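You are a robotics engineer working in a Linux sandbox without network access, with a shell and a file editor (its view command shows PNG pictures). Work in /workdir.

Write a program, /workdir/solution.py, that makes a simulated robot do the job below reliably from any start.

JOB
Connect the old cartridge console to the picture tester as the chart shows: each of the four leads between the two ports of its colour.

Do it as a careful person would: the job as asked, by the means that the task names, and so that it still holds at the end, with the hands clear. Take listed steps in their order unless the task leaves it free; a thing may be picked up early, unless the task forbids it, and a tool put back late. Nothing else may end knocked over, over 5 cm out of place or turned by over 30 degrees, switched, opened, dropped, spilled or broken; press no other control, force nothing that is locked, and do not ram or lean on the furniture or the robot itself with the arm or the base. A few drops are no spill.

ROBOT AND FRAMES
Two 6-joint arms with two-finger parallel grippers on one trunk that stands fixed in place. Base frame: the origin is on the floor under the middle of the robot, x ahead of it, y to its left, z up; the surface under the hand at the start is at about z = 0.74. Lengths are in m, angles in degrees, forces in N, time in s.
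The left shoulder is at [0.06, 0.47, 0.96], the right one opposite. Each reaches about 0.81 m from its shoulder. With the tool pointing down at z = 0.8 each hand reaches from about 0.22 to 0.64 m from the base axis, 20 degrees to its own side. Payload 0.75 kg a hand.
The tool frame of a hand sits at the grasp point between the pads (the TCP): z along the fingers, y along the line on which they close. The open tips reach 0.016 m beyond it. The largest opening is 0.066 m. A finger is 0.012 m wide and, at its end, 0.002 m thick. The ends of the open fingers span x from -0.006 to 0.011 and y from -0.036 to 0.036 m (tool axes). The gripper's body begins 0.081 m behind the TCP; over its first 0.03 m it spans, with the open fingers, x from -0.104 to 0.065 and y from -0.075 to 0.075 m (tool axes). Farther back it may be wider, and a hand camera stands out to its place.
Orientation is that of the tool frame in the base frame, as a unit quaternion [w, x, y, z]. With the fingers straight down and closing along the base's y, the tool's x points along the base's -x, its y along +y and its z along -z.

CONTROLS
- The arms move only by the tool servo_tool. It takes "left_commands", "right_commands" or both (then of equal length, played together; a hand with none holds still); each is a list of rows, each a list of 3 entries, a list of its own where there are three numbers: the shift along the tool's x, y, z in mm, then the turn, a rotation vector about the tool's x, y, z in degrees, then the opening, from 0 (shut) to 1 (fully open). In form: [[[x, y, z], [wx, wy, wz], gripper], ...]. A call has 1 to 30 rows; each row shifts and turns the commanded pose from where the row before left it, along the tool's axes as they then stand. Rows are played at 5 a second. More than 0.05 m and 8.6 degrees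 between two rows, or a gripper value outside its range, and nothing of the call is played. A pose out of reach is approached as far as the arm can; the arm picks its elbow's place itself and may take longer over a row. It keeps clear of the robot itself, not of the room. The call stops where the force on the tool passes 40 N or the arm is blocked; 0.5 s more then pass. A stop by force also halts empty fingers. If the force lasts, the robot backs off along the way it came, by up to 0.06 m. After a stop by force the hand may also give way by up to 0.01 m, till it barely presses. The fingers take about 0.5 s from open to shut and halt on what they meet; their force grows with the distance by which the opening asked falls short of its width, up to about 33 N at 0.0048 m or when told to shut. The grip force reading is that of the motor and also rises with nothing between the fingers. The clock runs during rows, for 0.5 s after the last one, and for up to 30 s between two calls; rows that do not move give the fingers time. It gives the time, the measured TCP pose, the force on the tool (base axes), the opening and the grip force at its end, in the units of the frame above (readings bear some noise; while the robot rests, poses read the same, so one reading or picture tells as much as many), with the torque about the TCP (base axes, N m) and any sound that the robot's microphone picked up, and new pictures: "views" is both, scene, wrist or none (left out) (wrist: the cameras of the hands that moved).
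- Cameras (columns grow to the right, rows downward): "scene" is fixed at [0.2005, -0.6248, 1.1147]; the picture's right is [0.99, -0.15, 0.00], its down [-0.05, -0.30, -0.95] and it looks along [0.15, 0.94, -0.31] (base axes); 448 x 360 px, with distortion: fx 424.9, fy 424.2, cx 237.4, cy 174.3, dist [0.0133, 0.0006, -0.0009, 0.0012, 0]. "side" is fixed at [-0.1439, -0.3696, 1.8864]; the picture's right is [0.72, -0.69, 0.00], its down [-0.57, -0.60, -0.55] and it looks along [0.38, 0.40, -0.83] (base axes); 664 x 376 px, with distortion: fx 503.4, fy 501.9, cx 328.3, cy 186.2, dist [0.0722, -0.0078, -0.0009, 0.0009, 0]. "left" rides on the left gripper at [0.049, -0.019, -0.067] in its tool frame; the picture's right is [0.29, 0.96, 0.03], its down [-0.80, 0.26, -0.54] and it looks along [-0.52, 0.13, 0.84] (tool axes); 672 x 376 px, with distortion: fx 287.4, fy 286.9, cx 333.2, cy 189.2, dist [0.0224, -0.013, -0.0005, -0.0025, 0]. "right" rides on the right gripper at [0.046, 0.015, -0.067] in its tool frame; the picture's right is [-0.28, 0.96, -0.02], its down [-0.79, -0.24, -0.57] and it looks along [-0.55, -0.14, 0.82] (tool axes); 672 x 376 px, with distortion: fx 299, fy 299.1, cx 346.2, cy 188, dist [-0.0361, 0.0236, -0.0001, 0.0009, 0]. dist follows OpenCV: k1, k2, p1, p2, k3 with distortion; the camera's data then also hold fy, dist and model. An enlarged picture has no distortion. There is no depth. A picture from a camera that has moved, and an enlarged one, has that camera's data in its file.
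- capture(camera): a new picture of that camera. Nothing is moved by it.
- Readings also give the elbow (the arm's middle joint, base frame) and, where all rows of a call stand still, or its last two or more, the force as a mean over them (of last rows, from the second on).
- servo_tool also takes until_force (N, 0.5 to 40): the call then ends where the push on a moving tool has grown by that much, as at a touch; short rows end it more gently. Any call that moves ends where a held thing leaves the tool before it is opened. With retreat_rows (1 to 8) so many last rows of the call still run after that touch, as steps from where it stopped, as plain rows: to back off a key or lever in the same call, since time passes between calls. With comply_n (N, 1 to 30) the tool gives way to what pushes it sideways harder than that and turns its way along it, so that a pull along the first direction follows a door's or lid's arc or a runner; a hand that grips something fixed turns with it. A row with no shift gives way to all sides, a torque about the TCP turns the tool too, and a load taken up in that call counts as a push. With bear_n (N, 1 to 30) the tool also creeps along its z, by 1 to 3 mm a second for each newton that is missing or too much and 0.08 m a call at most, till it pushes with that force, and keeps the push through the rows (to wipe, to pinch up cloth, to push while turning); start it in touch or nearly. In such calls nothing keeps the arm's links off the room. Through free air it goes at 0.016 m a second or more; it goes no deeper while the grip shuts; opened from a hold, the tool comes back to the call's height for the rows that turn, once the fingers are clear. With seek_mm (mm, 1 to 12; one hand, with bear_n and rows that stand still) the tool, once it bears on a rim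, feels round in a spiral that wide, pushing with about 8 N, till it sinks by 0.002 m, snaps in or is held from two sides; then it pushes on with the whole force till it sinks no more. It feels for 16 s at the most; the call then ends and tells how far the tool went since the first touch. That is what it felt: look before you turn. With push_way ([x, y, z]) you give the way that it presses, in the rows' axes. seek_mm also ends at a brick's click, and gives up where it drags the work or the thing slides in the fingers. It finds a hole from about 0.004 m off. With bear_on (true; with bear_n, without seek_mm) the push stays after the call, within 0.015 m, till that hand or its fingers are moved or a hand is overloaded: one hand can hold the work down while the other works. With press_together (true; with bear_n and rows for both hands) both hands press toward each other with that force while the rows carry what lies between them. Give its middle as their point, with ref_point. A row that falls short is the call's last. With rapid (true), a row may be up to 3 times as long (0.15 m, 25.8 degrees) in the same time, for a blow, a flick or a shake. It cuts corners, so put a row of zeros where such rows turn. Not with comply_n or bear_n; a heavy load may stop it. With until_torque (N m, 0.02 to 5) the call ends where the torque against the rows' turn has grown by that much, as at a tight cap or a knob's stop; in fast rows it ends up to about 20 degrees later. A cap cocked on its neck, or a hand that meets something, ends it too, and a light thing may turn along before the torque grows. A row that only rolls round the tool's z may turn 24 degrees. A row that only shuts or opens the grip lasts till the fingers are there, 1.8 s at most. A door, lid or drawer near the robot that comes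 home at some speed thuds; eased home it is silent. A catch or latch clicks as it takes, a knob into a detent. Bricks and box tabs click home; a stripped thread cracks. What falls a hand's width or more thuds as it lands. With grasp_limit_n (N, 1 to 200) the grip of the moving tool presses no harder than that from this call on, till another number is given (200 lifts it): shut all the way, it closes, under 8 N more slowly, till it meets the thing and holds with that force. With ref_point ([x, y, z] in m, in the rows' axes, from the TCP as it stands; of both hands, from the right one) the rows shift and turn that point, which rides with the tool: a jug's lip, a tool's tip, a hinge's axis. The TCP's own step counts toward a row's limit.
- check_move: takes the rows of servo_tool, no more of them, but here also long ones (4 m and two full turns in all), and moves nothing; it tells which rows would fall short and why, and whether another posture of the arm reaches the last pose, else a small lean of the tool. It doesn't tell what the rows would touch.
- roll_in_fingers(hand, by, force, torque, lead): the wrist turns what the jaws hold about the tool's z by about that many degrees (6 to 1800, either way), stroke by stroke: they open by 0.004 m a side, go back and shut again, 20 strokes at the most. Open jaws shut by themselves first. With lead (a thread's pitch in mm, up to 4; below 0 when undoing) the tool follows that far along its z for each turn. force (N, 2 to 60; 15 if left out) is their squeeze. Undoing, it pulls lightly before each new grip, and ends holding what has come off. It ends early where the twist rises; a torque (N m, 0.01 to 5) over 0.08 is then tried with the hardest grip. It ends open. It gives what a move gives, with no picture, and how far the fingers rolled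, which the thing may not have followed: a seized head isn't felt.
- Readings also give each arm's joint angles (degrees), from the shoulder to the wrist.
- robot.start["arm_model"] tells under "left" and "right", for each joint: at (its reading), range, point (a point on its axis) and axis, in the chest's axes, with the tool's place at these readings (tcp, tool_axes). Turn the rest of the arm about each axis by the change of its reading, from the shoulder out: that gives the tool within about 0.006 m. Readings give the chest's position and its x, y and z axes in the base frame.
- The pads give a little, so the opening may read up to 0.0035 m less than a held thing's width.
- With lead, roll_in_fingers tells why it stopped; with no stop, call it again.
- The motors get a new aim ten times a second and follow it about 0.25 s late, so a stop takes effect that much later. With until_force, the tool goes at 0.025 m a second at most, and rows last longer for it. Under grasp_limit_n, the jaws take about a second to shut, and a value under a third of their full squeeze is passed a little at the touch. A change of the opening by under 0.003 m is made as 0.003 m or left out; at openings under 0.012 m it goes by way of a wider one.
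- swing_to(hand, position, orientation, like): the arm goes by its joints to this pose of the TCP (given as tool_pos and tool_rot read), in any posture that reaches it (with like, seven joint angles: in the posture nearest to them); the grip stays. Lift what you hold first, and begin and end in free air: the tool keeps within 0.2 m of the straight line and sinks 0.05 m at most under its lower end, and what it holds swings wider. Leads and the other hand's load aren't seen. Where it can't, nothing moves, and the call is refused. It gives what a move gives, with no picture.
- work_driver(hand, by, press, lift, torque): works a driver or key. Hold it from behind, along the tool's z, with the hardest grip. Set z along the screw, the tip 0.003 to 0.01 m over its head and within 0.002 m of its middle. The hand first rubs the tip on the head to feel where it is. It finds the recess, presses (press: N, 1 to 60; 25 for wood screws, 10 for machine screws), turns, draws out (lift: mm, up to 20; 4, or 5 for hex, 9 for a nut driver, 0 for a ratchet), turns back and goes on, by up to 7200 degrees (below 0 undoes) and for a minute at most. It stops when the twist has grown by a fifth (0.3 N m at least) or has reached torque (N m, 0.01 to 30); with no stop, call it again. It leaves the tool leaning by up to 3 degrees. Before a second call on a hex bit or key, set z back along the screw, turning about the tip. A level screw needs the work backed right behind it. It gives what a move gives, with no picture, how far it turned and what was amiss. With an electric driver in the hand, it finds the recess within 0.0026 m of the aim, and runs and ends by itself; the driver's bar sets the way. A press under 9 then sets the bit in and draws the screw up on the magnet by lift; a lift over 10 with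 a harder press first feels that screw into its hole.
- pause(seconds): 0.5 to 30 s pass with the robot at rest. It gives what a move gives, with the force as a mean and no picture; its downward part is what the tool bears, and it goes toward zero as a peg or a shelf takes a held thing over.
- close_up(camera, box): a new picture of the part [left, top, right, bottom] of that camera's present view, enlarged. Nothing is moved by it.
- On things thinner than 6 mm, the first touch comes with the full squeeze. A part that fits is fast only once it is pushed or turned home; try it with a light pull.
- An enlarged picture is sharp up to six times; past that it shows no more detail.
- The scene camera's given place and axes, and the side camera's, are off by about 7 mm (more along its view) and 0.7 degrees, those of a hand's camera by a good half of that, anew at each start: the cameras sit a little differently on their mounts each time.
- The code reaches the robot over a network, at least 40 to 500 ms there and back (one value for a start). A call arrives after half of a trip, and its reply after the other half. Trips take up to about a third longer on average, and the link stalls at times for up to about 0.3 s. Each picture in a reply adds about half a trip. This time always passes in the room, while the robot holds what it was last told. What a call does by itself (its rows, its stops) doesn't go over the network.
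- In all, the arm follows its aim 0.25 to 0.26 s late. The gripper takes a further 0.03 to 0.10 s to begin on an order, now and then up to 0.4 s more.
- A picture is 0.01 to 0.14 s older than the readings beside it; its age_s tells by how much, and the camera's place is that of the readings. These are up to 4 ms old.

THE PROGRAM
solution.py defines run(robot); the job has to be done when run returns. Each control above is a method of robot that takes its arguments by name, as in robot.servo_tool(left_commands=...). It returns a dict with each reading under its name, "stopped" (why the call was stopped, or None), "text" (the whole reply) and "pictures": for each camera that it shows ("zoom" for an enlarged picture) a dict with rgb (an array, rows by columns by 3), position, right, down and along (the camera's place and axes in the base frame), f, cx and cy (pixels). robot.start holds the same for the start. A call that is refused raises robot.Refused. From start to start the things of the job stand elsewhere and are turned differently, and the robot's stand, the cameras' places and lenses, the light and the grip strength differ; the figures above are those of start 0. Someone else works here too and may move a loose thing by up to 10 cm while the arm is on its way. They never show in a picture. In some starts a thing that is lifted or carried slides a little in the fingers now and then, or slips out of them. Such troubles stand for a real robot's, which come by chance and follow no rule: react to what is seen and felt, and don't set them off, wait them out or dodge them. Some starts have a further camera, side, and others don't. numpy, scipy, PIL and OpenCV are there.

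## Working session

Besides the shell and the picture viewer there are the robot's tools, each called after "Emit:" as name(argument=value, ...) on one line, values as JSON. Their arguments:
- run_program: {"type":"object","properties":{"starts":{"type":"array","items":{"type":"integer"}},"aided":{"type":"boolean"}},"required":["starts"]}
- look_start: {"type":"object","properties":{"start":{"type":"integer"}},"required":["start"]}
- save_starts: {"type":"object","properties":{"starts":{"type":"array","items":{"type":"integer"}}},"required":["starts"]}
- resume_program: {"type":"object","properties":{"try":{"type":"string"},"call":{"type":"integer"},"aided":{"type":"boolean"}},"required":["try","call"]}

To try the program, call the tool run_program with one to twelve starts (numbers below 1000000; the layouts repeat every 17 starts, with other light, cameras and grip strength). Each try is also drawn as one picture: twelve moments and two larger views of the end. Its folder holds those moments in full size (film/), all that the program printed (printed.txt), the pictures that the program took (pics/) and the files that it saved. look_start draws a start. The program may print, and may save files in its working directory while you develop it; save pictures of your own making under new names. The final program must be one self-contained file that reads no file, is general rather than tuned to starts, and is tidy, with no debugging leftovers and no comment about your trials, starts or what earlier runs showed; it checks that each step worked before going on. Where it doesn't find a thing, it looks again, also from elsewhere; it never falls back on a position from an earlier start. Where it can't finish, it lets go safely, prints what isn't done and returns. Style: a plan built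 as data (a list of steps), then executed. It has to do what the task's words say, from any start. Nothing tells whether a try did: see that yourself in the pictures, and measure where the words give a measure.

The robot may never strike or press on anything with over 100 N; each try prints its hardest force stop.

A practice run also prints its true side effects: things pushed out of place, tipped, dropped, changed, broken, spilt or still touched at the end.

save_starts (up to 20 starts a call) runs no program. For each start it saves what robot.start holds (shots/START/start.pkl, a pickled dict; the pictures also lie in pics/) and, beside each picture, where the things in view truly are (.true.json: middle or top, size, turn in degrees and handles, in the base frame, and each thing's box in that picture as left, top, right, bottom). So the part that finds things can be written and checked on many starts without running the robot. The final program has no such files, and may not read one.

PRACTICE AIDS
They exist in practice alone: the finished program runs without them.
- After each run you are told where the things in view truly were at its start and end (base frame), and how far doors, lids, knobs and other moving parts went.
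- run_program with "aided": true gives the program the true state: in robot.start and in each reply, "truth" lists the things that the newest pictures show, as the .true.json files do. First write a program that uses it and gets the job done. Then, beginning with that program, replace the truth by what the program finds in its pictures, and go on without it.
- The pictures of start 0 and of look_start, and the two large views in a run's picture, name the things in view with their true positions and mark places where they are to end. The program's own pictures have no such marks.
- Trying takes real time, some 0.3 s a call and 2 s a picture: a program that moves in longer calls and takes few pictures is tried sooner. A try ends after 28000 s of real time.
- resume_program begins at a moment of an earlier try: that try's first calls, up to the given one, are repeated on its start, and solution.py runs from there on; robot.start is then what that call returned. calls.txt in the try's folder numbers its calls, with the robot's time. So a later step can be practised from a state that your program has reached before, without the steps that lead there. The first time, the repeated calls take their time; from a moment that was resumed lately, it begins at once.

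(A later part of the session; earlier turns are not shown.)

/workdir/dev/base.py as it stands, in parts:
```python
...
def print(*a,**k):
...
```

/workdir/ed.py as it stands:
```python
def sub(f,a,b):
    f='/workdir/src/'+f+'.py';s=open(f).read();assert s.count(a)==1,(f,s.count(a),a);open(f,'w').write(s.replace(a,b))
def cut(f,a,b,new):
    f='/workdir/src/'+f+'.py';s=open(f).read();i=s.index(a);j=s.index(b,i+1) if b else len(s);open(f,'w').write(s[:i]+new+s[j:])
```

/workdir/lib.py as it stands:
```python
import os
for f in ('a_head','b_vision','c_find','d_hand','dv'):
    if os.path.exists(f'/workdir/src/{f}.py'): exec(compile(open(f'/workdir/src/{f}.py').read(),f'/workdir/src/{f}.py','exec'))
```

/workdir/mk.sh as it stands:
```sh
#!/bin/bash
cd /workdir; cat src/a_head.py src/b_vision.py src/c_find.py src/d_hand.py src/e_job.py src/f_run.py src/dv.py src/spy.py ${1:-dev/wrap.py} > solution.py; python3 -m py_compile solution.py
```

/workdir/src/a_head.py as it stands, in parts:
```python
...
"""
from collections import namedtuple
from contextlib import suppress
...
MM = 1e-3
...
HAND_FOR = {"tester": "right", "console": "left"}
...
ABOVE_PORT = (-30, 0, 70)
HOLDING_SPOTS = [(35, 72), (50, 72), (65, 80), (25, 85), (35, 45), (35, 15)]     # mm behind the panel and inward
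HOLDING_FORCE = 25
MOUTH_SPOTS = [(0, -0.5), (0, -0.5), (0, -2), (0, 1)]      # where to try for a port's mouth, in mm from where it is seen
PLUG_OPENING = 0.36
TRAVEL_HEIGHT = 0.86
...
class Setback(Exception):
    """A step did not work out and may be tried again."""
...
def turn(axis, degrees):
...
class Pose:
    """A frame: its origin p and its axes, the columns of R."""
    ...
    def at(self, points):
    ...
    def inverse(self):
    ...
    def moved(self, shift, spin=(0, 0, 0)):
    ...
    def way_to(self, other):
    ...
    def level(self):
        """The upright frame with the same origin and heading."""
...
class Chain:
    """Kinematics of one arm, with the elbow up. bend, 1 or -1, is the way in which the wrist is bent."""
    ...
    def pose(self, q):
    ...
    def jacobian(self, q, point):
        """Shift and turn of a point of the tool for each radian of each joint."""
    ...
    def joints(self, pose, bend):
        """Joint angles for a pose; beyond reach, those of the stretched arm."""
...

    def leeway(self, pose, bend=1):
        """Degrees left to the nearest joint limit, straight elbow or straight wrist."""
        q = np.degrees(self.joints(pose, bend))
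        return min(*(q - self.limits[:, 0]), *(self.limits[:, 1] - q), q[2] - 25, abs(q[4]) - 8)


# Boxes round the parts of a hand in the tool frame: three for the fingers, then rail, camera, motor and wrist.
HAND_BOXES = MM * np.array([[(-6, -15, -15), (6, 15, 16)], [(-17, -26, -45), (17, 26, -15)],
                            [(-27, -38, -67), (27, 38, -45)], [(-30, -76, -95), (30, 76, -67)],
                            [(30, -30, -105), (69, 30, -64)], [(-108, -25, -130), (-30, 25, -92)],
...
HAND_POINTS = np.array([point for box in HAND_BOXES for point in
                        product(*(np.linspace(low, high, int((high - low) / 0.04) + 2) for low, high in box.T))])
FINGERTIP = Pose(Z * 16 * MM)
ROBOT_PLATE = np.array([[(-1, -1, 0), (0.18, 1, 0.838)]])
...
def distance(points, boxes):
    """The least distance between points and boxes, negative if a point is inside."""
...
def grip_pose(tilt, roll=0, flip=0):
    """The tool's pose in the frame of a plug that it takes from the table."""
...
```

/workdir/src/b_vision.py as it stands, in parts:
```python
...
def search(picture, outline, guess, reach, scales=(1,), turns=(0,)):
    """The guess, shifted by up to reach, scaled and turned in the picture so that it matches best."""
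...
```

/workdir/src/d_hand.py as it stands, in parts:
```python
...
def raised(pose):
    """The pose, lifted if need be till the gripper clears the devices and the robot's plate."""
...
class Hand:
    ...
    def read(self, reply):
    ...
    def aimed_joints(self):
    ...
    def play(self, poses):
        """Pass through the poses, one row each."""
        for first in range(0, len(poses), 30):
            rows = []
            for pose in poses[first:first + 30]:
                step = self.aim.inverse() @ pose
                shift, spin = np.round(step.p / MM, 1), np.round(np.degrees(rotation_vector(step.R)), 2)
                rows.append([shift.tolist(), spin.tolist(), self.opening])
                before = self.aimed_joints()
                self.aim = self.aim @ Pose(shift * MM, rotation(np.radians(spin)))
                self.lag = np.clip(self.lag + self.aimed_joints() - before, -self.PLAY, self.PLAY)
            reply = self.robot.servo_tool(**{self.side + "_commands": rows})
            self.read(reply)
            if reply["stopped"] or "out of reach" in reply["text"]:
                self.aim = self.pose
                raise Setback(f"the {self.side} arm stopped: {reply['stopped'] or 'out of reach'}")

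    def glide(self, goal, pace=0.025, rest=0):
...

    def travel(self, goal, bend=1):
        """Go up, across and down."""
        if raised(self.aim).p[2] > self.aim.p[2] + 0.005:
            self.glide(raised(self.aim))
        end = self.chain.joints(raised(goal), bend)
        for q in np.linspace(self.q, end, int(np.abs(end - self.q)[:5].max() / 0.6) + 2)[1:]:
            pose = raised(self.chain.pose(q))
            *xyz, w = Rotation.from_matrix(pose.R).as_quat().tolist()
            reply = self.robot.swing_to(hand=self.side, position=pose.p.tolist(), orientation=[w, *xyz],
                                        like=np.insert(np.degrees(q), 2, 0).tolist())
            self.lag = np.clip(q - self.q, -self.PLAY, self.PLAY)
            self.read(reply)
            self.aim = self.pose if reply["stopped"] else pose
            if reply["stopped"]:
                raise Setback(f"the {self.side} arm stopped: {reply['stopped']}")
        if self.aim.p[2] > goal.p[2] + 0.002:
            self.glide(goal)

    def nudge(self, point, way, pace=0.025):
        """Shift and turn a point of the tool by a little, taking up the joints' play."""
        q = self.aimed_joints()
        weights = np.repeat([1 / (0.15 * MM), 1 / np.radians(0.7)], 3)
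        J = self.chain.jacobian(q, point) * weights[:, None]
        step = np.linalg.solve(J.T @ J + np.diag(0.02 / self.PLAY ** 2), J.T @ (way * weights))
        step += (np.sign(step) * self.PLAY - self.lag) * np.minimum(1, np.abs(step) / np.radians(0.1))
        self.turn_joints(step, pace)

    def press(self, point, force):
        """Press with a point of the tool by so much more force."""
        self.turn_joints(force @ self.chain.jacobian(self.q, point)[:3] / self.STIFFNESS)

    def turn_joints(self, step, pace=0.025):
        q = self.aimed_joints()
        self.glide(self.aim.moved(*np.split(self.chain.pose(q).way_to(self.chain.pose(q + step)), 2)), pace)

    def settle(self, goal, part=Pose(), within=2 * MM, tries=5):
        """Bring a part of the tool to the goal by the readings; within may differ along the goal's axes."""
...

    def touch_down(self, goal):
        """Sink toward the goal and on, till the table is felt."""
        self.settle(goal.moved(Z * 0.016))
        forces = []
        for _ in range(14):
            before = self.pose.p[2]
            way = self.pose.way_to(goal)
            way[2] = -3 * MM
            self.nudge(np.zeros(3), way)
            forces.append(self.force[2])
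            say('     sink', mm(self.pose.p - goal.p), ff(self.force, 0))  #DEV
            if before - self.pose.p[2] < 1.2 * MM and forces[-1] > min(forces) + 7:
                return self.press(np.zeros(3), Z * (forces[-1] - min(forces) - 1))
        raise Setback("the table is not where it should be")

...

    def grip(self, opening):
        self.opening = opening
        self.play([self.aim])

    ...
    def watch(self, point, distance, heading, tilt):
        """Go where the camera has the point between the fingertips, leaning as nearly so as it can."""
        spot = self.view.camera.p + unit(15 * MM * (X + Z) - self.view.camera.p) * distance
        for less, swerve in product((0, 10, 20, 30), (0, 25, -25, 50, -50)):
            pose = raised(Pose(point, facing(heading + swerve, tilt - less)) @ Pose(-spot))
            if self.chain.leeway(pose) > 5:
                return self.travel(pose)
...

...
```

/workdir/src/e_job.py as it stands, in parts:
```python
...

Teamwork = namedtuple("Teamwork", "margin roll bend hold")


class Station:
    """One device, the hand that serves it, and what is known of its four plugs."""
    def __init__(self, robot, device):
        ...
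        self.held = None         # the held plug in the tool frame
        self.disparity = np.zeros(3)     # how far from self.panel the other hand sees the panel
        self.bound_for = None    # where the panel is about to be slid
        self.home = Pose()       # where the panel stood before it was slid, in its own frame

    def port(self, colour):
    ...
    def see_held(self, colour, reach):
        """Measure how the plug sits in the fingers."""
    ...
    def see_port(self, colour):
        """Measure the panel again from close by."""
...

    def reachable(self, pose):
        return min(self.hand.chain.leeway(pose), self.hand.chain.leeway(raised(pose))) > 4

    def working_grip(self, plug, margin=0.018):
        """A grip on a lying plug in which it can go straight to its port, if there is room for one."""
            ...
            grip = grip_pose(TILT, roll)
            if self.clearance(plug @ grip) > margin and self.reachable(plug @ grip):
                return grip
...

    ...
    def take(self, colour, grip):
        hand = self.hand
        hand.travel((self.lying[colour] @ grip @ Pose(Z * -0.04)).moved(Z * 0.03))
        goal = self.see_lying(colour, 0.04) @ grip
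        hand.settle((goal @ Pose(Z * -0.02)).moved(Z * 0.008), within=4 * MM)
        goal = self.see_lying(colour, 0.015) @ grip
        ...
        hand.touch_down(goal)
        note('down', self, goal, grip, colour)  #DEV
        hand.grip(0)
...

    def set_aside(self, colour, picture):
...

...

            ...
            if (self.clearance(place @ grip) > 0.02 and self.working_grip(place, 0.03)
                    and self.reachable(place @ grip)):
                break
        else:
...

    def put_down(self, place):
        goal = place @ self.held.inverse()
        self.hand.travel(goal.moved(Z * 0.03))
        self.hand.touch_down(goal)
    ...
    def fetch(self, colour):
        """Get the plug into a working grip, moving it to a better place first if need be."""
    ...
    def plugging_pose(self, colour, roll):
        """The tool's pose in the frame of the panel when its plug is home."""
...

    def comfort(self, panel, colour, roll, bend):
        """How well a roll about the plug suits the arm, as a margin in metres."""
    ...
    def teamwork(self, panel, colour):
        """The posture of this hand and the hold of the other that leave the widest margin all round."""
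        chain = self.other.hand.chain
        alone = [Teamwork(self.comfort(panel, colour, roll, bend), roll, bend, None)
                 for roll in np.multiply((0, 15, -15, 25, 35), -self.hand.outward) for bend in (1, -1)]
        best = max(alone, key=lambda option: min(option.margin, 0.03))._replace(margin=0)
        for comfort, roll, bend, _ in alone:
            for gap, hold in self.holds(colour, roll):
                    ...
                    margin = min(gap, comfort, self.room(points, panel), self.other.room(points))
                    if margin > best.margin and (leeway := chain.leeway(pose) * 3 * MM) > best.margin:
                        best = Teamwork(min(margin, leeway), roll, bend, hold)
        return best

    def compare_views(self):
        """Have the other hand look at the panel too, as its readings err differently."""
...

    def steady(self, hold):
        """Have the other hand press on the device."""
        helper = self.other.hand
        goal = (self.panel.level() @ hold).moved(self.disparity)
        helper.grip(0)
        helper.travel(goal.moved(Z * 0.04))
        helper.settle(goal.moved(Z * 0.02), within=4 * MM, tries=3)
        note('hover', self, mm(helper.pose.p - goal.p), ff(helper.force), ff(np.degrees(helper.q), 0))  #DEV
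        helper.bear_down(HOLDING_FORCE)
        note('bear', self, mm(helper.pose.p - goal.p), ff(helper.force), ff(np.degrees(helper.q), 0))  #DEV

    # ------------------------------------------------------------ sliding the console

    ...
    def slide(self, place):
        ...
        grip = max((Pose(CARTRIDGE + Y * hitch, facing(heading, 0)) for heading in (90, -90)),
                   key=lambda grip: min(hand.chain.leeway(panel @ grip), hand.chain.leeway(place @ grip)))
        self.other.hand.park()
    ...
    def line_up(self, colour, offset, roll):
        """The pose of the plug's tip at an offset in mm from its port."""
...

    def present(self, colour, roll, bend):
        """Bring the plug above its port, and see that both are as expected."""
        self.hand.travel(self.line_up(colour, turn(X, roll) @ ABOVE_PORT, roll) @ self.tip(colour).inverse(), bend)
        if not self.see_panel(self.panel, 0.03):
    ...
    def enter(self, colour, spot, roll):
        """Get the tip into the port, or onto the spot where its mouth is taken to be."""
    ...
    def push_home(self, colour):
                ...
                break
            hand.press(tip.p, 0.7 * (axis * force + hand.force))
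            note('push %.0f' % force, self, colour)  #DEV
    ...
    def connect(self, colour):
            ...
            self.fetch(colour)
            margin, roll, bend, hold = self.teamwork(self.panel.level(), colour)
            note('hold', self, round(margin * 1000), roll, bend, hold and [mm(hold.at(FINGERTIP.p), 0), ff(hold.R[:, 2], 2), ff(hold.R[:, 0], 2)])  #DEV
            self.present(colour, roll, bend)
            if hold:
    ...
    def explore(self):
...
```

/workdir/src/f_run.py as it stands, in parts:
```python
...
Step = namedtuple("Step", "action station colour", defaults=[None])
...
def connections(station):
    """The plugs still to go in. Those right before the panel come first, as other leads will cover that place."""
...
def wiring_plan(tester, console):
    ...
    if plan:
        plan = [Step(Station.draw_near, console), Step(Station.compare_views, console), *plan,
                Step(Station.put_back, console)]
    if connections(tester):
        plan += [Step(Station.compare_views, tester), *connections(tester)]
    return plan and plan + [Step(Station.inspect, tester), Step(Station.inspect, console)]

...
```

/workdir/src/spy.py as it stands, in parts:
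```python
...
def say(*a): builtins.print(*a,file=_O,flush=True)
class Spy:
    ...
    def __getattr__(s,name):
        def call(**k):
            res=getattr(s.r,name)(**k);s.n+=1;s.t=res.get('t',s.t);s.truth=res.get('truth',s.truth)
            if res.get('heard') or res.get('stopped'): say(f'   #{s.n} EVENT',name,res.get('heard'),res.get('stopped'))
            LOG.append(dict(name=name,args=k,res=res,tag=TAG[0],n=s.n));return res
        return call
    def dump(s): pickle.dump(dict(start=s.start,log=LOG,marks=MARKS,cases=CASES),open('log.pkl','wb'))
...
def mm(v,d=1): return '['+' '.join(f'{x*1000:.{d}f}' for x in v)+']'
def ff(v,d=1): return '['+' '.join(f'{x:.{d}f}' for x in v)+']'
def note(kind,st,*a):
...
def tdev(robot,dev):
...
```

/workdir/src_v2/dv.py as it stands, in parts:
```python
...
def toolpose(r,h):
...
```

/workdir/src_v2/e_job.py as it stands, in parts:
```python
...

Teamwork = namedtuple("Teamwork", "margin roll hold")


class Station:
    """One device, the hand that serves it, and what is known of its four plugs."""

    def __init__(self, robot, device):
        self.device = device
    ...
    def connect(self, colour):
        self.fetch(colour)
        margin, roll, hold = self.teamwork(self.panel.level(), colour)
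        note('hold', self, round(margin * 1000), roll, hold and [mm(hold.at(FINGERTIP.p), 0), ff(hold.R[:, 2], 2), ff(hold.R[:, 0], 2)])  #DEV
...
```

```bash
cd /workdir && cat > an15.py <<'E'
exec(open('lib.py').read())
import re
for d in sorted(sum([glob.glob('runs/'+g+'*') for g in sys.argv[1:]],[]),key=lambda d:int(d.split('start')[1])):
    D=pickle.load(open(d+'/log.pkl','rb'));L=D['log'];txt=open(d+'/out.txt').read()
    for b in txt.split('== ')[1:]:
        p=re.findall(r'#(\d+) push (\S+) tip\[(.*?)\] ang\[(.*?)\] F\[(.*?)\]',b)
        if not p or 'snap' not in str(L[int(p[-1][0])-1]['res'].get('heard')): continue
        h='left' if b[0]=='c' else 'right';o=[]
        for x in p[-5:]:
            r=L[int(x[0])-1]['res'];T=toolpose(r,h);tip=T.at(np.array([15,0,24])*MM);F=np.array(r[h+'_contact_force'])
            M=(np.array(r[h+'_ft_torque'])+np.cross(T.p-tip,F))@T.R@grip_pose(35).R.T
            o.append('%s/%s(%.1f %.1f %.1f)'%(x[4].split()[0][1:],x[2].split()[0],*M))
        print(d.split('start')[1],b[0]+b.split()[1][0],*o)
E
python3 an15.py 028 030; python3 - <<'E'
exec(open('/workdir/lib.py').read())
d=pickle.load(open('/workdir/shots/0/start.pkl','rb'));c=Chain(d['arm_model']['right'],np.array(d['chest position']));print(c.zero[2],c.zero[0].p)
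E
```

```text
0 cr 20/6.4(-0.0 -0.1 0.1) 19/6.7(0.1 0.1 0.0) 25/6.9(-0.1 -0.2 0.0) 26/6.9(-0.1 -0.0 0.1) 20/7.8(0.1 -0.0 0.1)
0 cy 18/4.8(0.0 -0.0 0.1) 21/5.7(0.1 0.1 0.0) 23/5.8(-0.1 0.0 0.0) 18/7.1(-0.1 0.1 -0.0) 21/8.5(0.0 0.0 0.1)
0 ty 10/3.2(0.0 0.1 0.1) 12/3.9(-0.0 0.1 -0.0) 10/5.1(0.0 0.0 0.1) 12/6.6(0.1 0.2 0.0) 15/8.5(-0.1 0.0 0.0)
0 tr 11/2.2(0.1 0.1 0.1) 14/3.6(-0.1 0.1 -0.0) 16/4.9(-0.0 0.1 -0.0) 16/6.1(-0.1 0.1 -0.0) 20/8.0(-0.0 0.1 -0.0)
3 tb 10/4.5(0.1 0.1 0.1) 10/4.7(0.0 0.0 0.1) 11/5.0(0.1 0.1 0.1) 12/6.2(-0.1 0.0 0.0) 11/8.7(0.0 0.1 0.0)
3 cw 15/4.0(0.1 0.1 0.1) 18/4.1(0.1 0.1 0.0) 16/5.6(0.1 0.0 0.0) 17/6.1(-0.1 0.0 -0.1) 19/7.0(0.1 -0.0 0.1)
4 cr 10/3.1(0.0 -0.0 -0.1) 11/4.0(-0.0 0.1 -0.1) 11/4.6(0.0 -0.0 -0.1) 11/6.0(0.0 0.2 -0.0) 12/7.9(-0.1 0.1 -0.1)
4 cr 9/3.0(-0.1 0.2 -0.2) 11/3.7(-0.1 0.1 -0.1) 12/4.5(0.0 0.1 -0.0) 11/5.0(-0.1 0.1 -0.1) 14/7.8(-0.0 0.0 -0.0)
4 tr 18/5.9(-0.1 0.1 0.0) 19/6.1(-0.1 0.1 0.0) 20/7.3(-0.1 0.0 -0.0) 23/7.7(-0.0 0.1 0.0) 28/8.4(-0.1 0.0 0.0)
4 ty 10/3.2(-0.1 -0.0 0.0) 12/3.7(-0.0 0.1 -0.0) 13/4.3(-0.1 0.0 -0.0) 12/6.8(-0.0 0.1 -0.0) 14/7.8(-0.1 0.0 0.0)
4 cy 17/8.1(0.0 -0.0 0.0) 17/8.6(-0.1 0.0 -0.1) 17/9.4(0.0 0.1 -0.0) 20/10.8(-0.1 0.0 -0.2) 16/23.3(-0.1 -0.1 -0.0)
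10 cw 7/2.0(0.0 0.1 0.0) 9/3.1(0.1 0.1 0.1) 9/3.2(0.1 0.1 0.0) 10/4.6(0.1 0.1 0.1) 10/6.3(-0.1 0.0 -0.1)
10 cy 11/3.3(0.0 0.1 0.1) 14/3.5(0.0 0.2 -0.0) 16/4.4(-0.0 0.1 -0.0) 15/6.6(0.0 0.2 0.0) 15/7.5(0.0 0.1 0.0)
10 ty 7/2.7(-0.1 -0.0 -0.1) 9/2.9(-0.1 -0.0 0.0) 11/3.8(-0.0 -0.0 -0.0) 11/6.0(-0.0 -0.0 -0.1) 14/8.0(-0.1 -0.1 -0.0)
10 tb 7/3.6(-0.0 0.0 -0.0) 9/4.5(-0.0 0.0 -0.1) 11/5.2(0.0 0.0 0.1) 12/6.9(0.0 0.1 0.0) 12/9.4(-0.0 0.1 0.0)
[[ 0.06   -0.47    0.9121]
 [ 0.06   -0.47    0.9602]
 [ 0.1195 -0.47    1.2602]
 [ 0.1195 -0.47    1.4602]
 [ 0.1195 -0.47    1.5602]
 [ 0.1195 -0.47    1.6649]] [ 0.1194 -0.47    1.76  ]
```

```bash
cd /workdir && python3 - <<'E'
from ed import *
cut('a_head','    def leeway','\n\n# Boxes round','''    def leeway(self, way, bends=(1, -1), reserve=0):
        """Degrees left, on a way through poses, to a joint's limit, a straight elbow or a straight wrist."""
        def left(bend):
            q = np.degrees(np.unwrap([self.joints(pose, bend) for pose in way], axis=0))
            room = np.minimum(q - self.limits[:, 0], self.limits[:, 1] - reserve - q)
            room[:, [3, 5]] *= np.abs(np.sin(np.radians(q[:, [4]])))
            return min(room.min(), q[:, 2].min() - 20, np.abs(q[:, 4]).min() - 6)
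        return max(map(left, bends))
''')
sub('d_hand','''            if reply["stopped"] or "out of reach" in reply["text"]:
                self.aim = self.pose
                raise Setback(f"the {self.side} arm stopped: {reply['stopped'] or 'out of reach'}")
''','''            if reply["stopped"]:
                self.aim = self.pose
                raise Setback(reply["stopped"])
            if any(float(gap) > 0.01 for gap in re.findall(r"short by ([\\d.]+) m", reply["text"])):
                raise Setback(f"the {self.side} arm cannot get there")
''')
sub('d_hand','''raise Setback(f"the {self.side} arm stopped: {reply['stopped']}")''','raise Setback(reply["stopped"])')
sub('a_head','from collections','import re\nfrom collections')
sub('d_hand','''    def travel(self, goal, bend=1):
        """Go up, across and down."""
''','''    def reaches(self, goal, *then):
        return self.chain.leeway([raised(goal), goal, *then]) > 6

    def travel(self, goal, *then):
        """Go up, across and down, in a posture from which the poses that follow can be reached."""
        bend = max((1, -1), key=lambda bend: min(15, self.chain.leeway([raised(goal), goal, *then], [bend])))
''')
sub('d_hand','if self.chain.leeway(pose) > 5:','if self.reaches(pose):')
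sub('d_hand','''        q = self.aimed_joints()
        self.glide(self.aim.moved(*np.split(self.chain.pose(q).way_to(self.chain.pose(q + step)), 2)), pace)''','''        q = self.aimed_joints()
        end = np.clip(q + step, *np.radians(self.chain.limits + (0.5, -0.5)).T)
        self.glide(self.aim.moved(*np.split(self.chain.pose(q).way_to(self.chain.pose(end)), 2)), pace)''')
cut('d_hand','    def press(','    def turn_joints','''    def press(self, point, force):
        """Bring the force with which a point of the tool presses most of the way to the given one."""
        self.turn_joints(0.7 * (force + self.force) @ self.chain.jacobian(self.q, point)[:3] / self.STIFFNESS)

''')
cut('d_hand','    def touch_down','    def grip(','''    def touch_down(self, goal, doubt=0.016):
        """Sink toward the goal, whose height is in doubt, till the fingers meet something."""
        self.settle(goal.moved(Z * doubt), within=doubt / 8)
        forces = []
        while self.pose.p[2] > goal.p[2] - doubt and len(forces) < 25:
            before = self.pose.p[2]
            way = self.pose.way_to(goal)
            way[2] = -3 * MM
            self.nudge(np.zeros(3), way)
            forces.append(self.force[2])
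            say('     sink', mm(self.pose.p - goal.p), ff(self.force, 0))  #DEV
            if before - self.pose.p[2] < 1.2 * MM and forces[-1] > min(forces) + 6:
                return
        raise Setback("the fingers do not meet anything")

''')
sub('e_job','''    def reachable(self, pose):
        return min(self.hand.chain.leeway(pose), self.hand.chain.leeway(raised(pose))) > 4

''','')
s=open('src/e_job.py').read()
s=s.replace('self.reachable(plug @ grip)','self.hand.reaches(*way_down(plug @ grip))').replace('self.reachable(place @ grip)','self.hand.reaches(*way_down(place @ grip))')
s=s.replace('"margin roll bend hold")\n','''"margin roll hold")


def way_down(goal):
    """The poses by which a hand comes down on a lying plug and keeps it in view."""
    return [(goal @ Pose(Z * -back)).moved(Z * up) for back, up in ((0.04, 0.03), (0.02, 0.008), (0, -0.01))]
''')
open('src/e_job.py','w').write(s)
sub('e_job','hand.travel((self.lying[colour] @ grip @ Pose(Z * -0.04)).moved(Z * 0.03))','hand.travel(*way_down(self.lying[colour] @ grip))')
sub('e_job','hand.settle((goal @ Pose(Z * -0.02)).moved(Z * 0.008), within','hand.settle(way_down(goal)[1], within')
sub('e_job',"        note('down'","        hand.press(FINGERTIP.p, -Z)\n        note('down'")
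sub('e_job','self.hand.travel(goal.moved(Z * 0.03))','self.hand.travel(*way_down(goal)[1:])')
cut('e_job','    def comfort','    @cache','''    def way_in(self, panel, colour, roll):
        """The poses by which the hand brings a plug to its port."""
        return [(panel @ self.plugging_pose(colour, roll)).moved(panel.R @ turn(X, roll) @ offset * MM)
                for offset in (ABOVE_PORT, (-20, 0, 0), (10, 0, 0))]

    def comfort(self, panel, colour, roll):
        """How well a roll about the plug suits the arm, as a margin in metres."""
        way = self.way_in(panel, colour, roll)
        return min(self.hand.chain.leeway(way) * 2 * MM, distance(way[1].at(HAND_POINTS), ROBOT_PLATE) + 0.02)

''')
sub('e_job','''Teamwork(self.comfort(panel, colour, roll, bend), roll, bend, None)
                 for roll in np.multiply((0, 15, -15, 25, 35), -self.hand.outward) for bend in (1, -1)]''','''Teamwork(self.comfort(panel, colour, roll), roll, None)
                 for roll in np.multiply((0, 15, -15, 25, 35), -self.hand.outward)]''')
sub('e_job','for comfort, roll, bend, _ in','for comfort, roll, _ in')
sub('e_job','''                    if margin > best.margin and (leeway := chain.leeway(pose) * 3 * MM) > best.margin:
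                        best = Teamwork(min(margin, leeway), roll, bend, hold)''','''                    if margin > best.margin:
                        margin = min(margin, chain.leeway([raised(pose), pose], [1], PRESSING_RESERVE) * 4 * MM)
                    if margin > best.margin:
                        best = Teamwork(margin, roll, hold)''')
sub('a_head','HOLDING_FORCE = 25\n','HOLDING_FORCE = 25\nPRESSING_RESERVE = 3     # degrees by which a soft joint has to be sent on in order to press\n')
cut('e_job','    def compare_views','    # ------------------------------------------------------------ sliding','''    def steady(self, hold):
        """Have the other hand press the device on the table and pull a little against the push to come."""
        helper, goal = self.other.hand, self.panel.level() @ hold
        helper.grip(0)
        helper.travel(goal.moved(Z * 0.05), goal)
        helper.touch_down(goal, 0.035)
        note('touch', self, mm(helper.pose.p - goal.p), ff(helper.force), ff(np.degrees(helper.q), 0))  #DEV
        for _ in range(4):
            helper.press(FINGERTIP.p, self.panel.R @ HOLDING_FORCE)
        note('bear', self, mm(helper.pose.p - goal.p), ff(helper.force), ff(np.degrees(helper.q), 0), ff(np.degrees(helper.aimed_joints()), 0))  #DEV

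''')
sub('a_head','HOLDING_FORCE = 25','HOLDING_FORCE = (-6, 0, -25)')
sub('e_job','''        self.disparity = np.zeros(3)     # how far from self.panel the other hand sees the panel
''','')
sub('e_job','min(hand.chain.leeway(panel @ grip), hand.chain.leeway(place @ grip))','hand.chain.leeway([panel @ grip, place @ grip], [1])')
sub('e_job','def present(self, colour, roll, bend):','def present(self, colour, roll):')
sub('e_job','self.hand.travel(self.line_up(colour, turn(X, roll) @ ABOVE_PORT, roll) @ self.tip(colour).inverse(), bend)','self.hand.travel(*self.way_in(self.panel, colour, roll))')
sub('e_job','hand.press(tip.p, 0.7 * (axis * force + hand.force))','hand.press(tip.p, axis * force)')
sub('e_job','margin, roll, bend, hold =','margin, roll, hold =')
sub('e_job','roll, bend, hold and','roll, 1, hold and')
sub('e_job','self.present(colour, roll, bend)','self.present(colour, roll)')
sub('f_run',''' Step(Station.compare_views, console), *plan,
                Step(Station.put_back, console)]
    if connections(tester):
        plan += [Step(Station.compare_views, tester), *connections(tester)]
''',''' *plan, Step(Station.put_back, console)]
    plan += connections(tester)
''')
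sub('spy',"res.get('stopped'))\n","res.get('stopped'))\n            if 'short by' in res.get('text',''): say(f'   #{s.n} EVENT',re.search(r'\\(row \\d+: (.{12}).*?(short by \\S+)',res['text']).groups())\n")
E
cat > dev/f9.py <<'E'
def dither(h,tip,R,F,amp):
    q=h.aimed_joints();J=h.chain.jacobian(h.q,tip);base=0.7*(R[:,0]*F+h.force)@J[:3]/h.STIFFNESS;P=[]
    for m in [(0,1,0),(0,0,1),(0,-1,0),(0,0,-1),(0,.5,0),(0,0,.5),(0,0,0)]:
        st=base+(R@m*amp)@J[3:]/h.STIFFNESS
        P.append(h.aim.moved(*np.split(h.chain.pose(q).way_to(h.chain.pose(q+st)),2)))
    h.play(P)
def wiggle(h,tip,R,F,deg):
    q=h.aimed_joints();J=h.chain.jacobian(h.q,tip);base=0.7*(R[:,0]*F+h.force)@J[:3]/h.STIFFNESS
    A=h.aim.moved(*np.split(h.chain.pose(q).way_to(h.chain.pose(q+base)),2))@Pose(tip)
    h.play([A.moved(0,R@m*np.radians(deg))@Pose(-tip) for m in [(0,1,0),(0,0,1),(0,-1,0),(0,0,-1),(0,.5,0),(0,0,.5),(0,0,0)]])
def run(robot):
  robot=Spy(robot)
  try:
    S=[Station(robot,d) for d in HAND_FOR];S[0].other,S[1].other=S[1],S[0]
    S[1].explore();s=S[0];s.explore();h=s.hand;c='black' if s.panel.p[1]<-.17 else 'red'
    s.fetch(c);m,roll,hold=s.teamwork(s.panel.level(),c);say(m,roll,mm(hold.at(FINGERTIP.p)));s.present(c,roll);s.steady(hold)
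    for var in ('plain','dither','wiggle','bear','plain','dither','wiggle'):
        h.sounds='';h.settle(s.line_up(c,(-10,0,1),roll),s.tip(c),3*MM);s.see_held(c,9*MM);s.see_port(c)
        if not s.enter(c,np.array([0,-.5]),roll): say('noenter')
        tip=s.tip(c).p;R=s.panel.R;o=[];h0=s.held.p
        for F in np.arange(7,26,1.5):
            if 'snap' in h.sounds or s.offset(c)[0]>.011: break
            if var=='plain': h.press(tip,R[:,0]*F)
            if var=='dither': dither(h,tip,R,F,.5)
            if var=='wiggle': wiggle(h,tip,R,F,2.5)
            if var=='bear':
                h.read(robot.servo_tool(**{h.side+'_commands':[[[0,0,0],[0,0,0],0]]*8},bear_n=F-2,push_way=(R[:,0]@h.pose.R).tolist(),comply_n=3));h.aim=h.pose
            o.append('%.0f/%.1f'%(-h.force@R[:,0],s.offset(c)[0]*1000))
        s.see_held(c,3*MM);say('VAR',var,*o,'snap' in h.sounds,'slip',mm(s.held.p-h0),tdev(robot,'tester'),ff(s.other.hand.force,0))
        o=[]
        for F in np.arange(4,26,2):
            if s.offset(c)[0]<-.001: break
            h.press(tip,-R[:,0]*F);o.append('%.0f/%.1f'%(h.force@R[:,0],s.offset(c)[0]*1000))
            if s.offset(c)[0]<.003: h.glide(h.aim.moved(-R[:,0]*.003));break
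        say('VAR   out',*o[-4:])
  except Exception: say('VAR',traceback.format_exc()[-300:])
  finally: robot.dump()
E
./mk.sh dev/f9.py
```

```text
(no output)
```

Emit:
run_program(starts=[3,4,1], aided=true)

```text
start 3: the program ran to its end; ended at 339 s after 331 calls; force stops 0; side effects: av tester is still touched; av power tester plug is still touched; picture: runs/031_start3/film.png
truly, at the start (base frame, m): red lead middle [0.238, -0.036, 0.745]; red plug middle [0.256, 0.247, 0.748], turned -4.0 degrees; red plug middle [0.221, -0.318, 0.748], turned -4.0 degrees; black lead middle [0.288, -0.028, 0.745]; black plug middle [0.299, 0.255, 0.748], turned -2.0 degrees; black plug middle [0.278, -0.312, 0.748], turned -2.0 degrees; yellow lead middle [0.333, -0.107, 0.745]; yellow plug middle [0.312, 0.175, 0.748], turned 5.0 degrees; yellow plug middle [0.358, -0.389, 0.748], turned 4.0 degrees; white lead middle [0.371, -0.007, 0.745]; white plug middle [0.387, 0.272, 0.748], turned -6.0 degrees; white plug middle [0.33, -0.28, 0.748], turned -25.0 degrees; old cartridge console middle [0.458, 0.051, 0.787], turned -92.0 degrees; picture tester middle [0.445, -0.195, 0.783], turned -83.0 degrees; wiring chart middle [0.642, -0.02, 0.884], turned -93.0 degrees
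truly, at the end (base frame, m): red lead middle [0.238, -0.036, 0.745]; red plug middle [0.256, 0.247, 0.748], turned -4.0 degrees; red plug middle [0.221, -0.318, 0.748], turned -4.0 degrees; black lead middle [0.292, -0.067, 0.747]; black plug middle [0.3, 0.211, 0.748], turned 0.0 degrees; black plug middle [0.355, -0.26, 0.767], turned 99.0 degrees; yellow lead middle [0.333, -0.107, 0.745]; yellow plug middle [0.312, 0.175, 0.748], turned 5.0 degrees; yellow plug middle [0.358, -0.389, 0.748], turned 4.0 degrees; white lead middle [0.371, -0.007, 0.745]; white plug middle [0.387, 0.272, 0.748], turned -6.0 degrees; white plug middle [0.33, -0.28, 0.748], turned -25.0 degrees; picture tester middle [0.445, -0.196, 0.783], turned -83.0 degrees; old cartridge console middle [0.458, 0.051, 0.787], turned -92.0 degrees; wiring chart middle [0.642, -0.02, 0.884], turned -93.0 degrees
truly, parts that move: light switch rocker turns from -7 (shut) to 7 (open) degrees: 7 at the start, 7 to 7 on the way, 7 at the end

start 4: the program ran to its end; ended at 359 s after 373 calls; force stops 0; side effects: av tester is still touched; av right tester plug is still touched; picture: runs/031_start4/film.png
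truly, at the start (base frame, m): red lead middle [0.297, 0.018, 0.739]; red plug middle [0.279, 0.301, 0.743], turned 3.0 degrees; red plug middle [0.313, -0.266, 0.743], turned 3.0 degrees; black lead middle [0.357, 0.082, 0.741]; black plug middle [0.349, 0.361, 0.743], turned 1.0 degrees; black plug middle [0.351, -0.195, 0.743], turned -1.0 degrees; yellow lead middle [0.352, -0.044, 0.74]; yellow plug middle [0.358, 0.237, 0.743], turned 2.0 degrees; yellow plug middle [0.339, -0.325, 0.743], turned 0.0 degrees; white lead middle [0.444, -0.012, 0.739]; white plug middle [0.411, 0.27, 0.743], turned 7.0 degrees; white plug middle [0.476, -0.294, 0.743], turned 7.0 degrees; picture tester middle [0.523, -0.087, 0.779], turned -77.0 degrees; old cartridge console middle [0.523, 0.175, 0.784], turned -89.0 degrees; wiring chart middle [0.711, 0.049, 0.88], turned -86.0 degrees
truly, at the end (base frame, m): red lead middle [0.31, 0.026, 0.743]; red plug middle [0.28, 0.284, 0.743], turned 3.0 degrees; red plug middle [0.393, -0.042, 0.765], turned 106.0 degrees; black lead middle [0.358, 0.082, 0.741]; black plug middle [0.349, 0.361, 0.743], turned 1.0 degrees; black plug middle [0.351, -0.195, 0.743], turned -1.0 degrees; yellow lead middle [0.352, -0.044, 0.74]; yellow plug middle [0.358, 0.237, 0.743], turned 2.0 degrees; yellow plug middle [0.339, -0.325, 0.743], turned 0.0 degrees; white lead middle [0.444, -0.012, 0.739]; white plug middle [0.411, 0.27, 0.743], turned 7.0 degrees; white plug middle [0.476, -0.294, 0.743], turned 7.0 degrees; picture tester middle [0.522, -0.086, 0.779], turned -77.0 degrees; old cartridge console middle [0.523, 0.175, 0.784], turned -89.0 degrees; wiring chart middle [0.711, 0.049, 0.88], turned -86.0 degrees

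start 1: the program ran to its end; ended at 98 s after 92 calls; force stops 0; side effects: av tester is still touched; av right tester plug is still touched; av power lead is still touched; picture: runs/031_start1/film.png
truly, at the start (base frame, m): red lead middle [0.337, 0.176, 0.748]; red plug middle [0.361, 0.457, 0.75], turned -6.0 degrees; red plug middle [0.308, -0.104, 0.75], turned -5.0 degrees; black lead middle [0.334, 0.035, 0.748]; black plug middle [0.38, 0.313, 0.75], turned -19.0 degrees; black plug middle [0.307, -0.247, 0.75], turned -5.0 degrees; yellow lead middle [0.406, 0.172, 0.747]; yellow plug middle [0.426, 0.455, 0.75], turned -4.0 degrees; yellow plug middle [0.387, -0.111, 0.75], turned -4.0 degrees; white lead middle [0.454, 0.149, 0.747]; white plug middle [0.485, 0.431, 0.75], turned -6.0 degrees; white plug middle [0.423, -0.133, 0.75], turned -6.0 degrees; picture tester middle [0.535, -0.07, 0.786], turned -89.0 degrees; old cartridge console middle [0.546, 0.247, 0.791], turned -87.0 degrees
truly, at the end (base frame, m): red lead middle [0.361, 0.163, 0.752]; red plug middle [0.356, 0.441, 0.75], turned -4.0 degrees; red plug middle [0.467, -0.04, 0.78], turned 94.0 degrees; black lead middle [0.389, 0.056, 0.753]; black plug middle [0.38, 0.305, 0.75], turned 167.0 degrees; black plug middle [0.401, -0.134, 0.751], turned -28.0 degrees; yellow lead middle [0.406, 0.172, 0.747]; yellow plug middle [0.426, 0.455, 0.75], turned -4.0 degrees; yellow plug middle [0.387, -0.111, 0.75], turned -4.0 degrees; white lead middle [0.454, 0.149, 0.747]; white plug middle [0.485, 0.431, 0.75], turned -6.0 degrees; white plug middle [0.423, -0.133, 0.75], turned -4.0 degrees; picture tester middle [0.535, -0.07, 0.786], turned -89.0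 degrees; wiring chart middle [0.728, 0.09, 0.888], turned -92.0 degrees; old cartridge console middle [0.546, 0.247, 0.791], turned -87.0 degrees; video board leaflet middle [0.593, -0.136, 0.536], turned -2.0 degrees
truly, parts that move: light switch rocker turns from -7 (shut) to 7 (open) degrees: 7 at the start, 7 to 7 on the way, 7 at the end
```

```bash
cd /workdir; for d in runs/031*; do echo $d; grep -E -A0 'VAR|touch|bear|Error|Setback' $d/out.txt | grep -v '^--' | cut -c1-220; done
```

```text
runs/031_start1
  #60 touch [0.9 -0.1 21.0] [3.0 -1.0 7.6] [35 52 62 65 44 -151]
  #64 bear [-5.6 -3.5 20.6] [1.1 4.4 27.4] [36 52 62 64 45 -151] [38 55 64 62 46 -150]
VAR )
    raise Setback(reply["stopped"])
<run_path>.Setback: stopped in row 1 (right hand): the arm was blocked; the commanded pose is now the measured one
runs/031_start3
  #64 touch [0.6 -1.0 5.9] [1.2 -4.2 7.5] [63 59 54 -44 18 -39]
  #68 bear [0.4 -0.6 5.6] [6.5 -3.6 23.4] [63 59 54 -44 18 -40] [66 62 56 -42 19 -39]
VAR plain 6/3.9 7/4.2 8/4.3 9/4.3 10/4.6 10/6.6 13/6.8 14/6.9 16/7.8 15/9.4 True slip [0.9 0.2 0.2] ([0.445, -0.195, 0.783], -83.0, 0) [6 -4 23]
VAR   out 8/8.9 9/8.5 11/8.2 1/-5.6
VAR dither 2/3.3 7/4.7 8/5.4 6/6.8 8/7.8 13/9.0 True slip [0.4 0.0 1.7] ([0.445, -0.195, 0.783], -83.0, 0) [6 -4 23]
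VAR   out 9/8.6 11/7.7 8/3.7 0/-16.9
VAR wiggle -2/4.2 7/5.5 6/6.2 6/6.8 8/8.7 9/9.7 True slip [-2.2 0.3 1.3] ([0.445, -0.196, 0.783], -83.0, 0) [6 -4 23]
VAR   out 9/7.9 10/7.4 11/5.9 -1/-11.5
VAR bear 9/1.7 9/1.8 12/5.0 12/5.1 16/9.0 True slip [0.6 -0.2 1.0] ([0.445, -0.196, 0.783], -83.0, 0) [6 -4 23]
VAR   out 8/9.0 10/8.5 11/7.3 1/-10.5
VAR plain 8/1.2 4/1.4 10/1.7 9/1.8 9/1.8 9/2.7 11/4.6 14/5.3 14/6.3 15/8.4 True slip [-1.5 -0.1 2.2] ([0.445, -0.196, 0.783], -83.0, 0) [6 -4 23]
VAR   out 8/8.7 7/8.4 9/8.1 7/2.2
VAR dither 5/3.8 4/4.9 8/6.8 7/8.2 True slip [-1.3 -0.0 2.3] ([0.445, -0.196, 0.783], -83.0, 0) [6 -4 23]
VAR   out 9/7.2 8/7.2 11/6.9 7/1.8
VAR wiggle 6/5.1 3/6.4 6/9.2 True slip [2.7 -0.4 2.5] ([0.445, -0.196, 0.783], -83.0, 0) [6 -4 23]
VAR   out 12/11.9 12/10.7 4/4.8 2/-16.6
runs/031_start4
  #59 touch [2.0 -1.4 15.6] [1.7 -3.3 7.1] [41 50 58 33 51 -125]
  #63 bear [1.4 -2.1 15.2] [6.7 -1.3 25.0] [41 50 58 33 51 -126] [44 53 60 32 52 -125]
VAR plain 6/1.4 8/1.6 11/1.8 10/2.0 12/2.4 14/3.0 13/3.0 15/3.2 16/3.4 18/3.9 18/5.1 18/7.9 True slip [1.4 -0.4 0.8] ([0.523, -0.086, 0.779], -77.0, 0) [7 -1 25]
VAR   out 15/9.3 17/8.0 16/6.7 -1/-34.6
VAR dither 7/2.3 6/2.6 7/2.9 9/3.5 12/3.9 12/4.2 15/4.6 15/5.7 13/6.9 17/8.6 True slip [0.4 0.1 0.3] ([0.522, -0.086, 0.779], -77.0, 0) [7 -1 25]
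VAR   out 14/7.6 17/7.1 17/5.2 -1/-49.0
VAR wiggle 7/3.1 9/3.9 6/4.1 10/4.8 9/5.4 13/5.7 16/6.2 17/6.7 20/7.4 12/10.9 True slip [0.5 0.1 -2.0] ([0.522, -0.086, 0.779], -77.0, 0) [7 -1 25]
VAR   out 15/9.2 16/8.0 13/5.3 1/-42.2
VAR bear 8/1.3 9/1.4 9/1.5 11/1.7 12/1.9 15/2.0 16/2.3 19/2.6 19/3.8 22/8.8 True slip [0.9 0.3 0.4] ([0.522, -0.086, 0.779], -77.0, 0) [7 -1 25]
VAR   out 14/8.7 16/7.9 16/5.8 1/-52.3
VAR plain 7/1.4 10/1.6 11/1.6 12/1.9 12/1.9 14/1.8 13/2.0 16/2.1 18/2.1 18/3.6 22/4.3 20/4.4 17/7.6 True slip [1.2 -0.4 0.3] ([0.522, -0.086, 0.779], -77.0, 0) [7 -1 25]
VAR   out 17/8.1 17/6.8 17/5.1 0/-52.0
VAR dither 7/2.2 8/2.5 9/2.9 11/3.6 10/4.0 16/4.2 13/5.0 14/6.0 15/7.3 True slip [0.2 -0.3 -0.0] ([0.522, -0.086, 0.779], -77.0, 0) [7 -1 25]
VAR   out 16/6.8 17/5.9 16/4.7 -0/-52.9
VAR wiggle 9/2.4 7/2.8 7/4.0 10/4.8 8/7.1 True slip [1.3 -0.3 1.0] ([0.522, -0.086, 0.779], -77.0, 0) [7 -1 25]
VAR   out 15/8.2 16/8.2 17/6.8 3/-9.9
```

```bash
cd /workdir && cat > dev/f10.py <<'E'
def wiggle(h,tip,R,F,amp,rows=6,cycles=3):
    q=h.aimed_joints();J=h.chain.jacobian(h.q,tip);base=0.6*(R[:,0]*F+h.force)@J[:3]/h.STIFFNESS
    A=h.aim.moved(*np.split(h.chain.pose(q).way_to(h.chain.pose(q+base)),2))@Pose(tip);P=[];n=rows*cycles
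    for i in range(1,n+1):
        a=2*np.pi*i/rows;e=min(1,i/2,(n-i)/4)
        P.append(A.moved(0,R@(np.radians(amp)*(np.cos(a),np.cos(a),np.sin(a)))*e)@Pose(-tip))
    h.play(P)
def dev3(robot):
    t=tdev(robot,'console');return np.r_[np.array(t[0][:2])*1000,t[1]] if t else np.zeros(3)
def run(robot):
  robot=Spy(robot)
  try:
    S=[Station(robot,d) for d in HAND_FOR];S[0].other,S[1].other=S[1],S[0]
    S[0].explore();s=S[1];s.explore();h=s.hand;c='red'
    s.fetch(c);roll=max((0,15,-15,25,-25),key=lambda r:min(.03,s.comfort(s.panel.level(),c,r)));s.present(c,roll)
    for F,amp in ((5,(0,3,3)),(5,(0,0,4)),(5,(0,5,5)),(5,(12,0,0)),(5,(0,4,0)),(3.5,(8,4,4))):
        h.sounds='';h.settle(s.line_up(c,(-10,0,1),roll),s.tip(c),3*MM);s.see_held(c,9*MM);s.see_port(c)
        if not s.enter(c,np.array([0,-.5]),roll): say('VAR noenter')
        R=s.panel.R;o=[];h0=s.held;d0=dev3(robot)
        for i in range(10):
            if 'snap' in h.sounds or s.offset(c)[0]>.02: break
            wiggle(h,s.held.at(X*.004),R,F+.3*i,amp)
            o.append('%.0f/%.1f'%(-h.force@R[:,0],s.offset(c)[0]*1000))
        s.see_held(c,4*MM);s.see_port(c);say('VAR',F,amp,*o,'snap' in h.sounds,'depth',mm(s.offset(c)),'slip',mm(h0.way_to(s.held)[[0,2,4]]),'dev',dev3(robot)-d0)
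        o=[]
        for i in range(16):
            if s.offset(c)[0]<.0005: s.see_port(c)
            if s.offset(c)[0]<.0005: break
            wiggle(h,s.held.at(X*.004),R,-4-.3*i,(0,4,4),6,2);o.append('%.0f/%.1f'%(h.force@R[:,0],s.offset(c)[0]*1000))
        say('VAR   out',len(o),*o[-3:],'dev',dev3(robot)-d0)
  except Exception: say('VAR',traceback.format_exc()[-100:].replace('\n',' '))
  finally: robot.dump()
E
./mk.sh dev/f10.py; tail -22 runs/031_start1/out.txt | head -18 | cut -c1-120
```

```text
  #60 touch [0.9 -0.1 21.0] [3.0 -1.0 7.6] [35 52 62 65 44 -151]
  #64 bear [-5.6 -3.5 20.6] [1.1 4.4 27.4] [36 52 62 64 45 -151] [38 55 64 62 46 -150]
  #67 held [11.9 -0.2 21.0] tilt 32.1 yaw 0.4 43 1.0 tip[-8.8 -0.3 0.3] ang[-0.2 0.0] F[-3 -3 2] f809
  #68 port d[-2.7 4.5 0.3] 197 0.91 tip[-5.9 -4.8 0.1] ang[-0.5 0.2] F[-3 -3 2]
  #70 port d[0.0 -0.3 0.2] 197 0.91 tip[-3.9 0.6 -1.1] ang[-0.4 0.5] F[-2 -4 2]
  #71 steer tip[-2.2 0.2 -1.0] ang[-0.0 0.7] F[-3 -3 2]
  #72 steer tip[-0.8 -0.0 0.2] ang[-0.2 0.6] F[-2 -4 1]
  #73 steer tip[-0.1 0.4 -1.1] ang[-0.2 0.6] F[-3 -4 0]
  #74 steer tip[0.4 1.1 -1.0] ang[-0.0 0.5] F[-4 -4 2]
  #75 steer tip[0.0 0.4 -1.8] ang[0.2 0.3] F[1 2 -0]
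  #76 steer tip[0.1 0.3 -1.8] ang[-0.1 0.2] F[-2 -1 -2]
  #77 steer tip[0.2 0.4 -1.7] ang[-0.1 0.2] F[-3 -1 -3]
  #78 steer tip[0.6 0.5 -1.4] ang[-0.2 0.4] F[2 3 -1]
  #79 held [11.6 -0.2 20.9] tilt 31.6 yaw 0.1 43 1.0 tip[0.3 0.5 -1.4] ang[-0.1 0.8] F[2 3 -1] f1194
  #80 port d[-0.3 -0.1 -0.6] 165 0.82 tip[0.6 0.6 -0.8] ang[-0.1 1.1] F[2 3 -1]
   #92 EVENT servo_tool snap stopped in row 1 (right hand): the arm was blocked; the commanded pose is now the measured 
VAR )
    ~~~~~~~~~^^^^^^^^^^^^^^^^^^^^^^^^^^^^^^^^^^^^^^^^^^^^^^^^^^^^^^^^^^^^^^^^^^^^^^^^^^^^^^^^^^^^^^^^^^^^^
```

Emit:
run_program(starts=[0,4], aided=true)

```text
start 0: the program ran to its end; ended at 240 s after 147 calls; force stops 0; side effects: av right console plug is still touched; picture: runs/032_start0/film.png
truly, at the start (base frame, m): red lead middle [0.257, 0.157, 0.742]; red plug middle [0.259, 0.441, 0.745], turned 0.0 degrees; red plug middle [0.255, -0.126, 0.745], turned 0.0 degrees; black lead middle [0.322, 0.216, 0.742]; black plug middle [0.345, 0.488, 0.745], turned 18.0 degrees; black plug middle [0.297, -0.063, 0.745], turned -6.0 degrees; yellow lead middle [0.331, 0.152, 0.743]; yellow plug middle [0.328, 0.435, 0.745], turned 0.0 degrees; yellow plug middle [0.334, -0.131, 0.745], turned 1.0 degrees; white lead middle [0.381, 0.189, 0.742]; white plug middle [0.391, 0.472, 0.745], turned -2.0 degrees; white plug middle [0.371, -0.095, 0.745], turned -2.0 degrees; picture tester middle [0.465, -0.009, 0.782], turned -83.0 degrees; old cartridge console middle [0.465, 0.316, 0.786], turned -82.0 degrees; wiring chart middle [0.663, 0.103, 0.881], turned -91.0 degrees
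truly, at the end (base frame, m): red lead middle [0.273, 0.145, 0.746]; red plug middle [0.408, 0.249, 0.777], turned -78.0 degrees; red plug middle [0.255, -0.112, 0.745], turned 0.0 degrees; black lead middle [0.322, 0.216, 0.742]; black plug middle [0.345, 0.489, 0.745], turned 17.0 degrees; black plug middle [0.297, -0.063, 0.745], turned -6.0 degrees; yellow lead middle [0.331, 0.152, 0.743]; yellow plug middle [0.328, 0.435, 0.745], turned 0.0 degrees; yellow plug middle [0.334, -0.131, 0.745], turned 1.0 degrees; white lead middle [0.381, 0.189, 0.742]; white plug middle [0.391, 0.472, 0.745], turned -3.0 degrees; white plug middle [0.371, -0.095, 0.745], turned -2.0 degrees; old cartridge console middle [0.468, 0.308, 0.786], turned -73.0 degrees; picture tester middle [0.465, -0.009, 0.782], turned -83.0 degrees; wiring chart middle [0.663, 0.103, 0.881], turned -91.0 degrees
truly, parts that move: light switch rocker turns from -7 (shut) to 7 (open) degrees: 7 at the start, 7 to 7 on the way, 7 at the end

start 4: the program ran to its end; ended at 185 s after 129 calls; force stops 0; side effects: av right console plug is still touched; picture: runs/032_start4/film.png
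truly, at the start (base frame, m): red lead middle [0.297, 0.018, 0.739]; red plug middle [0.279, 0.301, 0.743], turned 3.0 degrees; red plug middle [0.313, -0.266, 0.743], turned 3.0 degrees; black lead middle [0.357, 0.082, 0.741]; black plug middle [0.349, 0.361, 0.743], turned 1.0 degrees; black plug middle [0.351, -0.195, 0.743], turned -1.0 degrees; yellow lead middle [0.352, -0.044, 0.74]; yellow plug middle [0.358, 0.237, 0.743], turned 2.0 degrees; yellow plug middle [0.339, -0.325, 0.743], turned 0.0 degrees; white lead middle [0.444, -0.012, 0.739]; white plug middle [0.411, 0.27, 0.743], turned 7.0 degrees; white plug middle [0.476, -0.294, 0.743], turned 7.0 degrees; picture tester middle [0.523, -0.087, 0.779], turned -77.0 degrees; old cartridge console middle [0.523, 0.175, 0.784], turned -89.0 degrees; wiring chart middle [0.711, 0.049, 0.88], turned -86.0 degrees
truly, at the end (base frame, m): red lead middle [0.313, 0.008, 0.745]; red plug middle [0.444, 0.11, 0.771], turned -77.0 degrees; red plug middle [0.312, -0.248, 0.743], turned 4.0 degrees; black lead middle [0.358, 0.082, 0.741]; black plug middle [0.349, 0.361, 0.743], turned 1.0 degrees; black plug middle [0.351, -0.196, 0.743], turned -1.0 degrees; yellow lead middle [0.352, -0.044, 0.74]; yellow plug middle [0.358, 0.237, 0.743], turned 2.0 degrees; yellow plug middle [0.339, -0.325, 0.743], turned 0.0 degrees; white lead middle [0.444, -0.012, 0.739]; white plug middle [0.411, 0.27, 0.743], turned 7.0 degrees; white plug middle [0.476, -0.294, 0.743], turned 7.0 degrees; old cartridge console middle [0.522, 0.176, 0.784], turned -89.0 degrees; picture tester middle [0.523, -0.087, 0.779], turned -77.0 degrees; wiring chart middle [0.711, 0.049, 0.88], turned -86.0 degrees
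```

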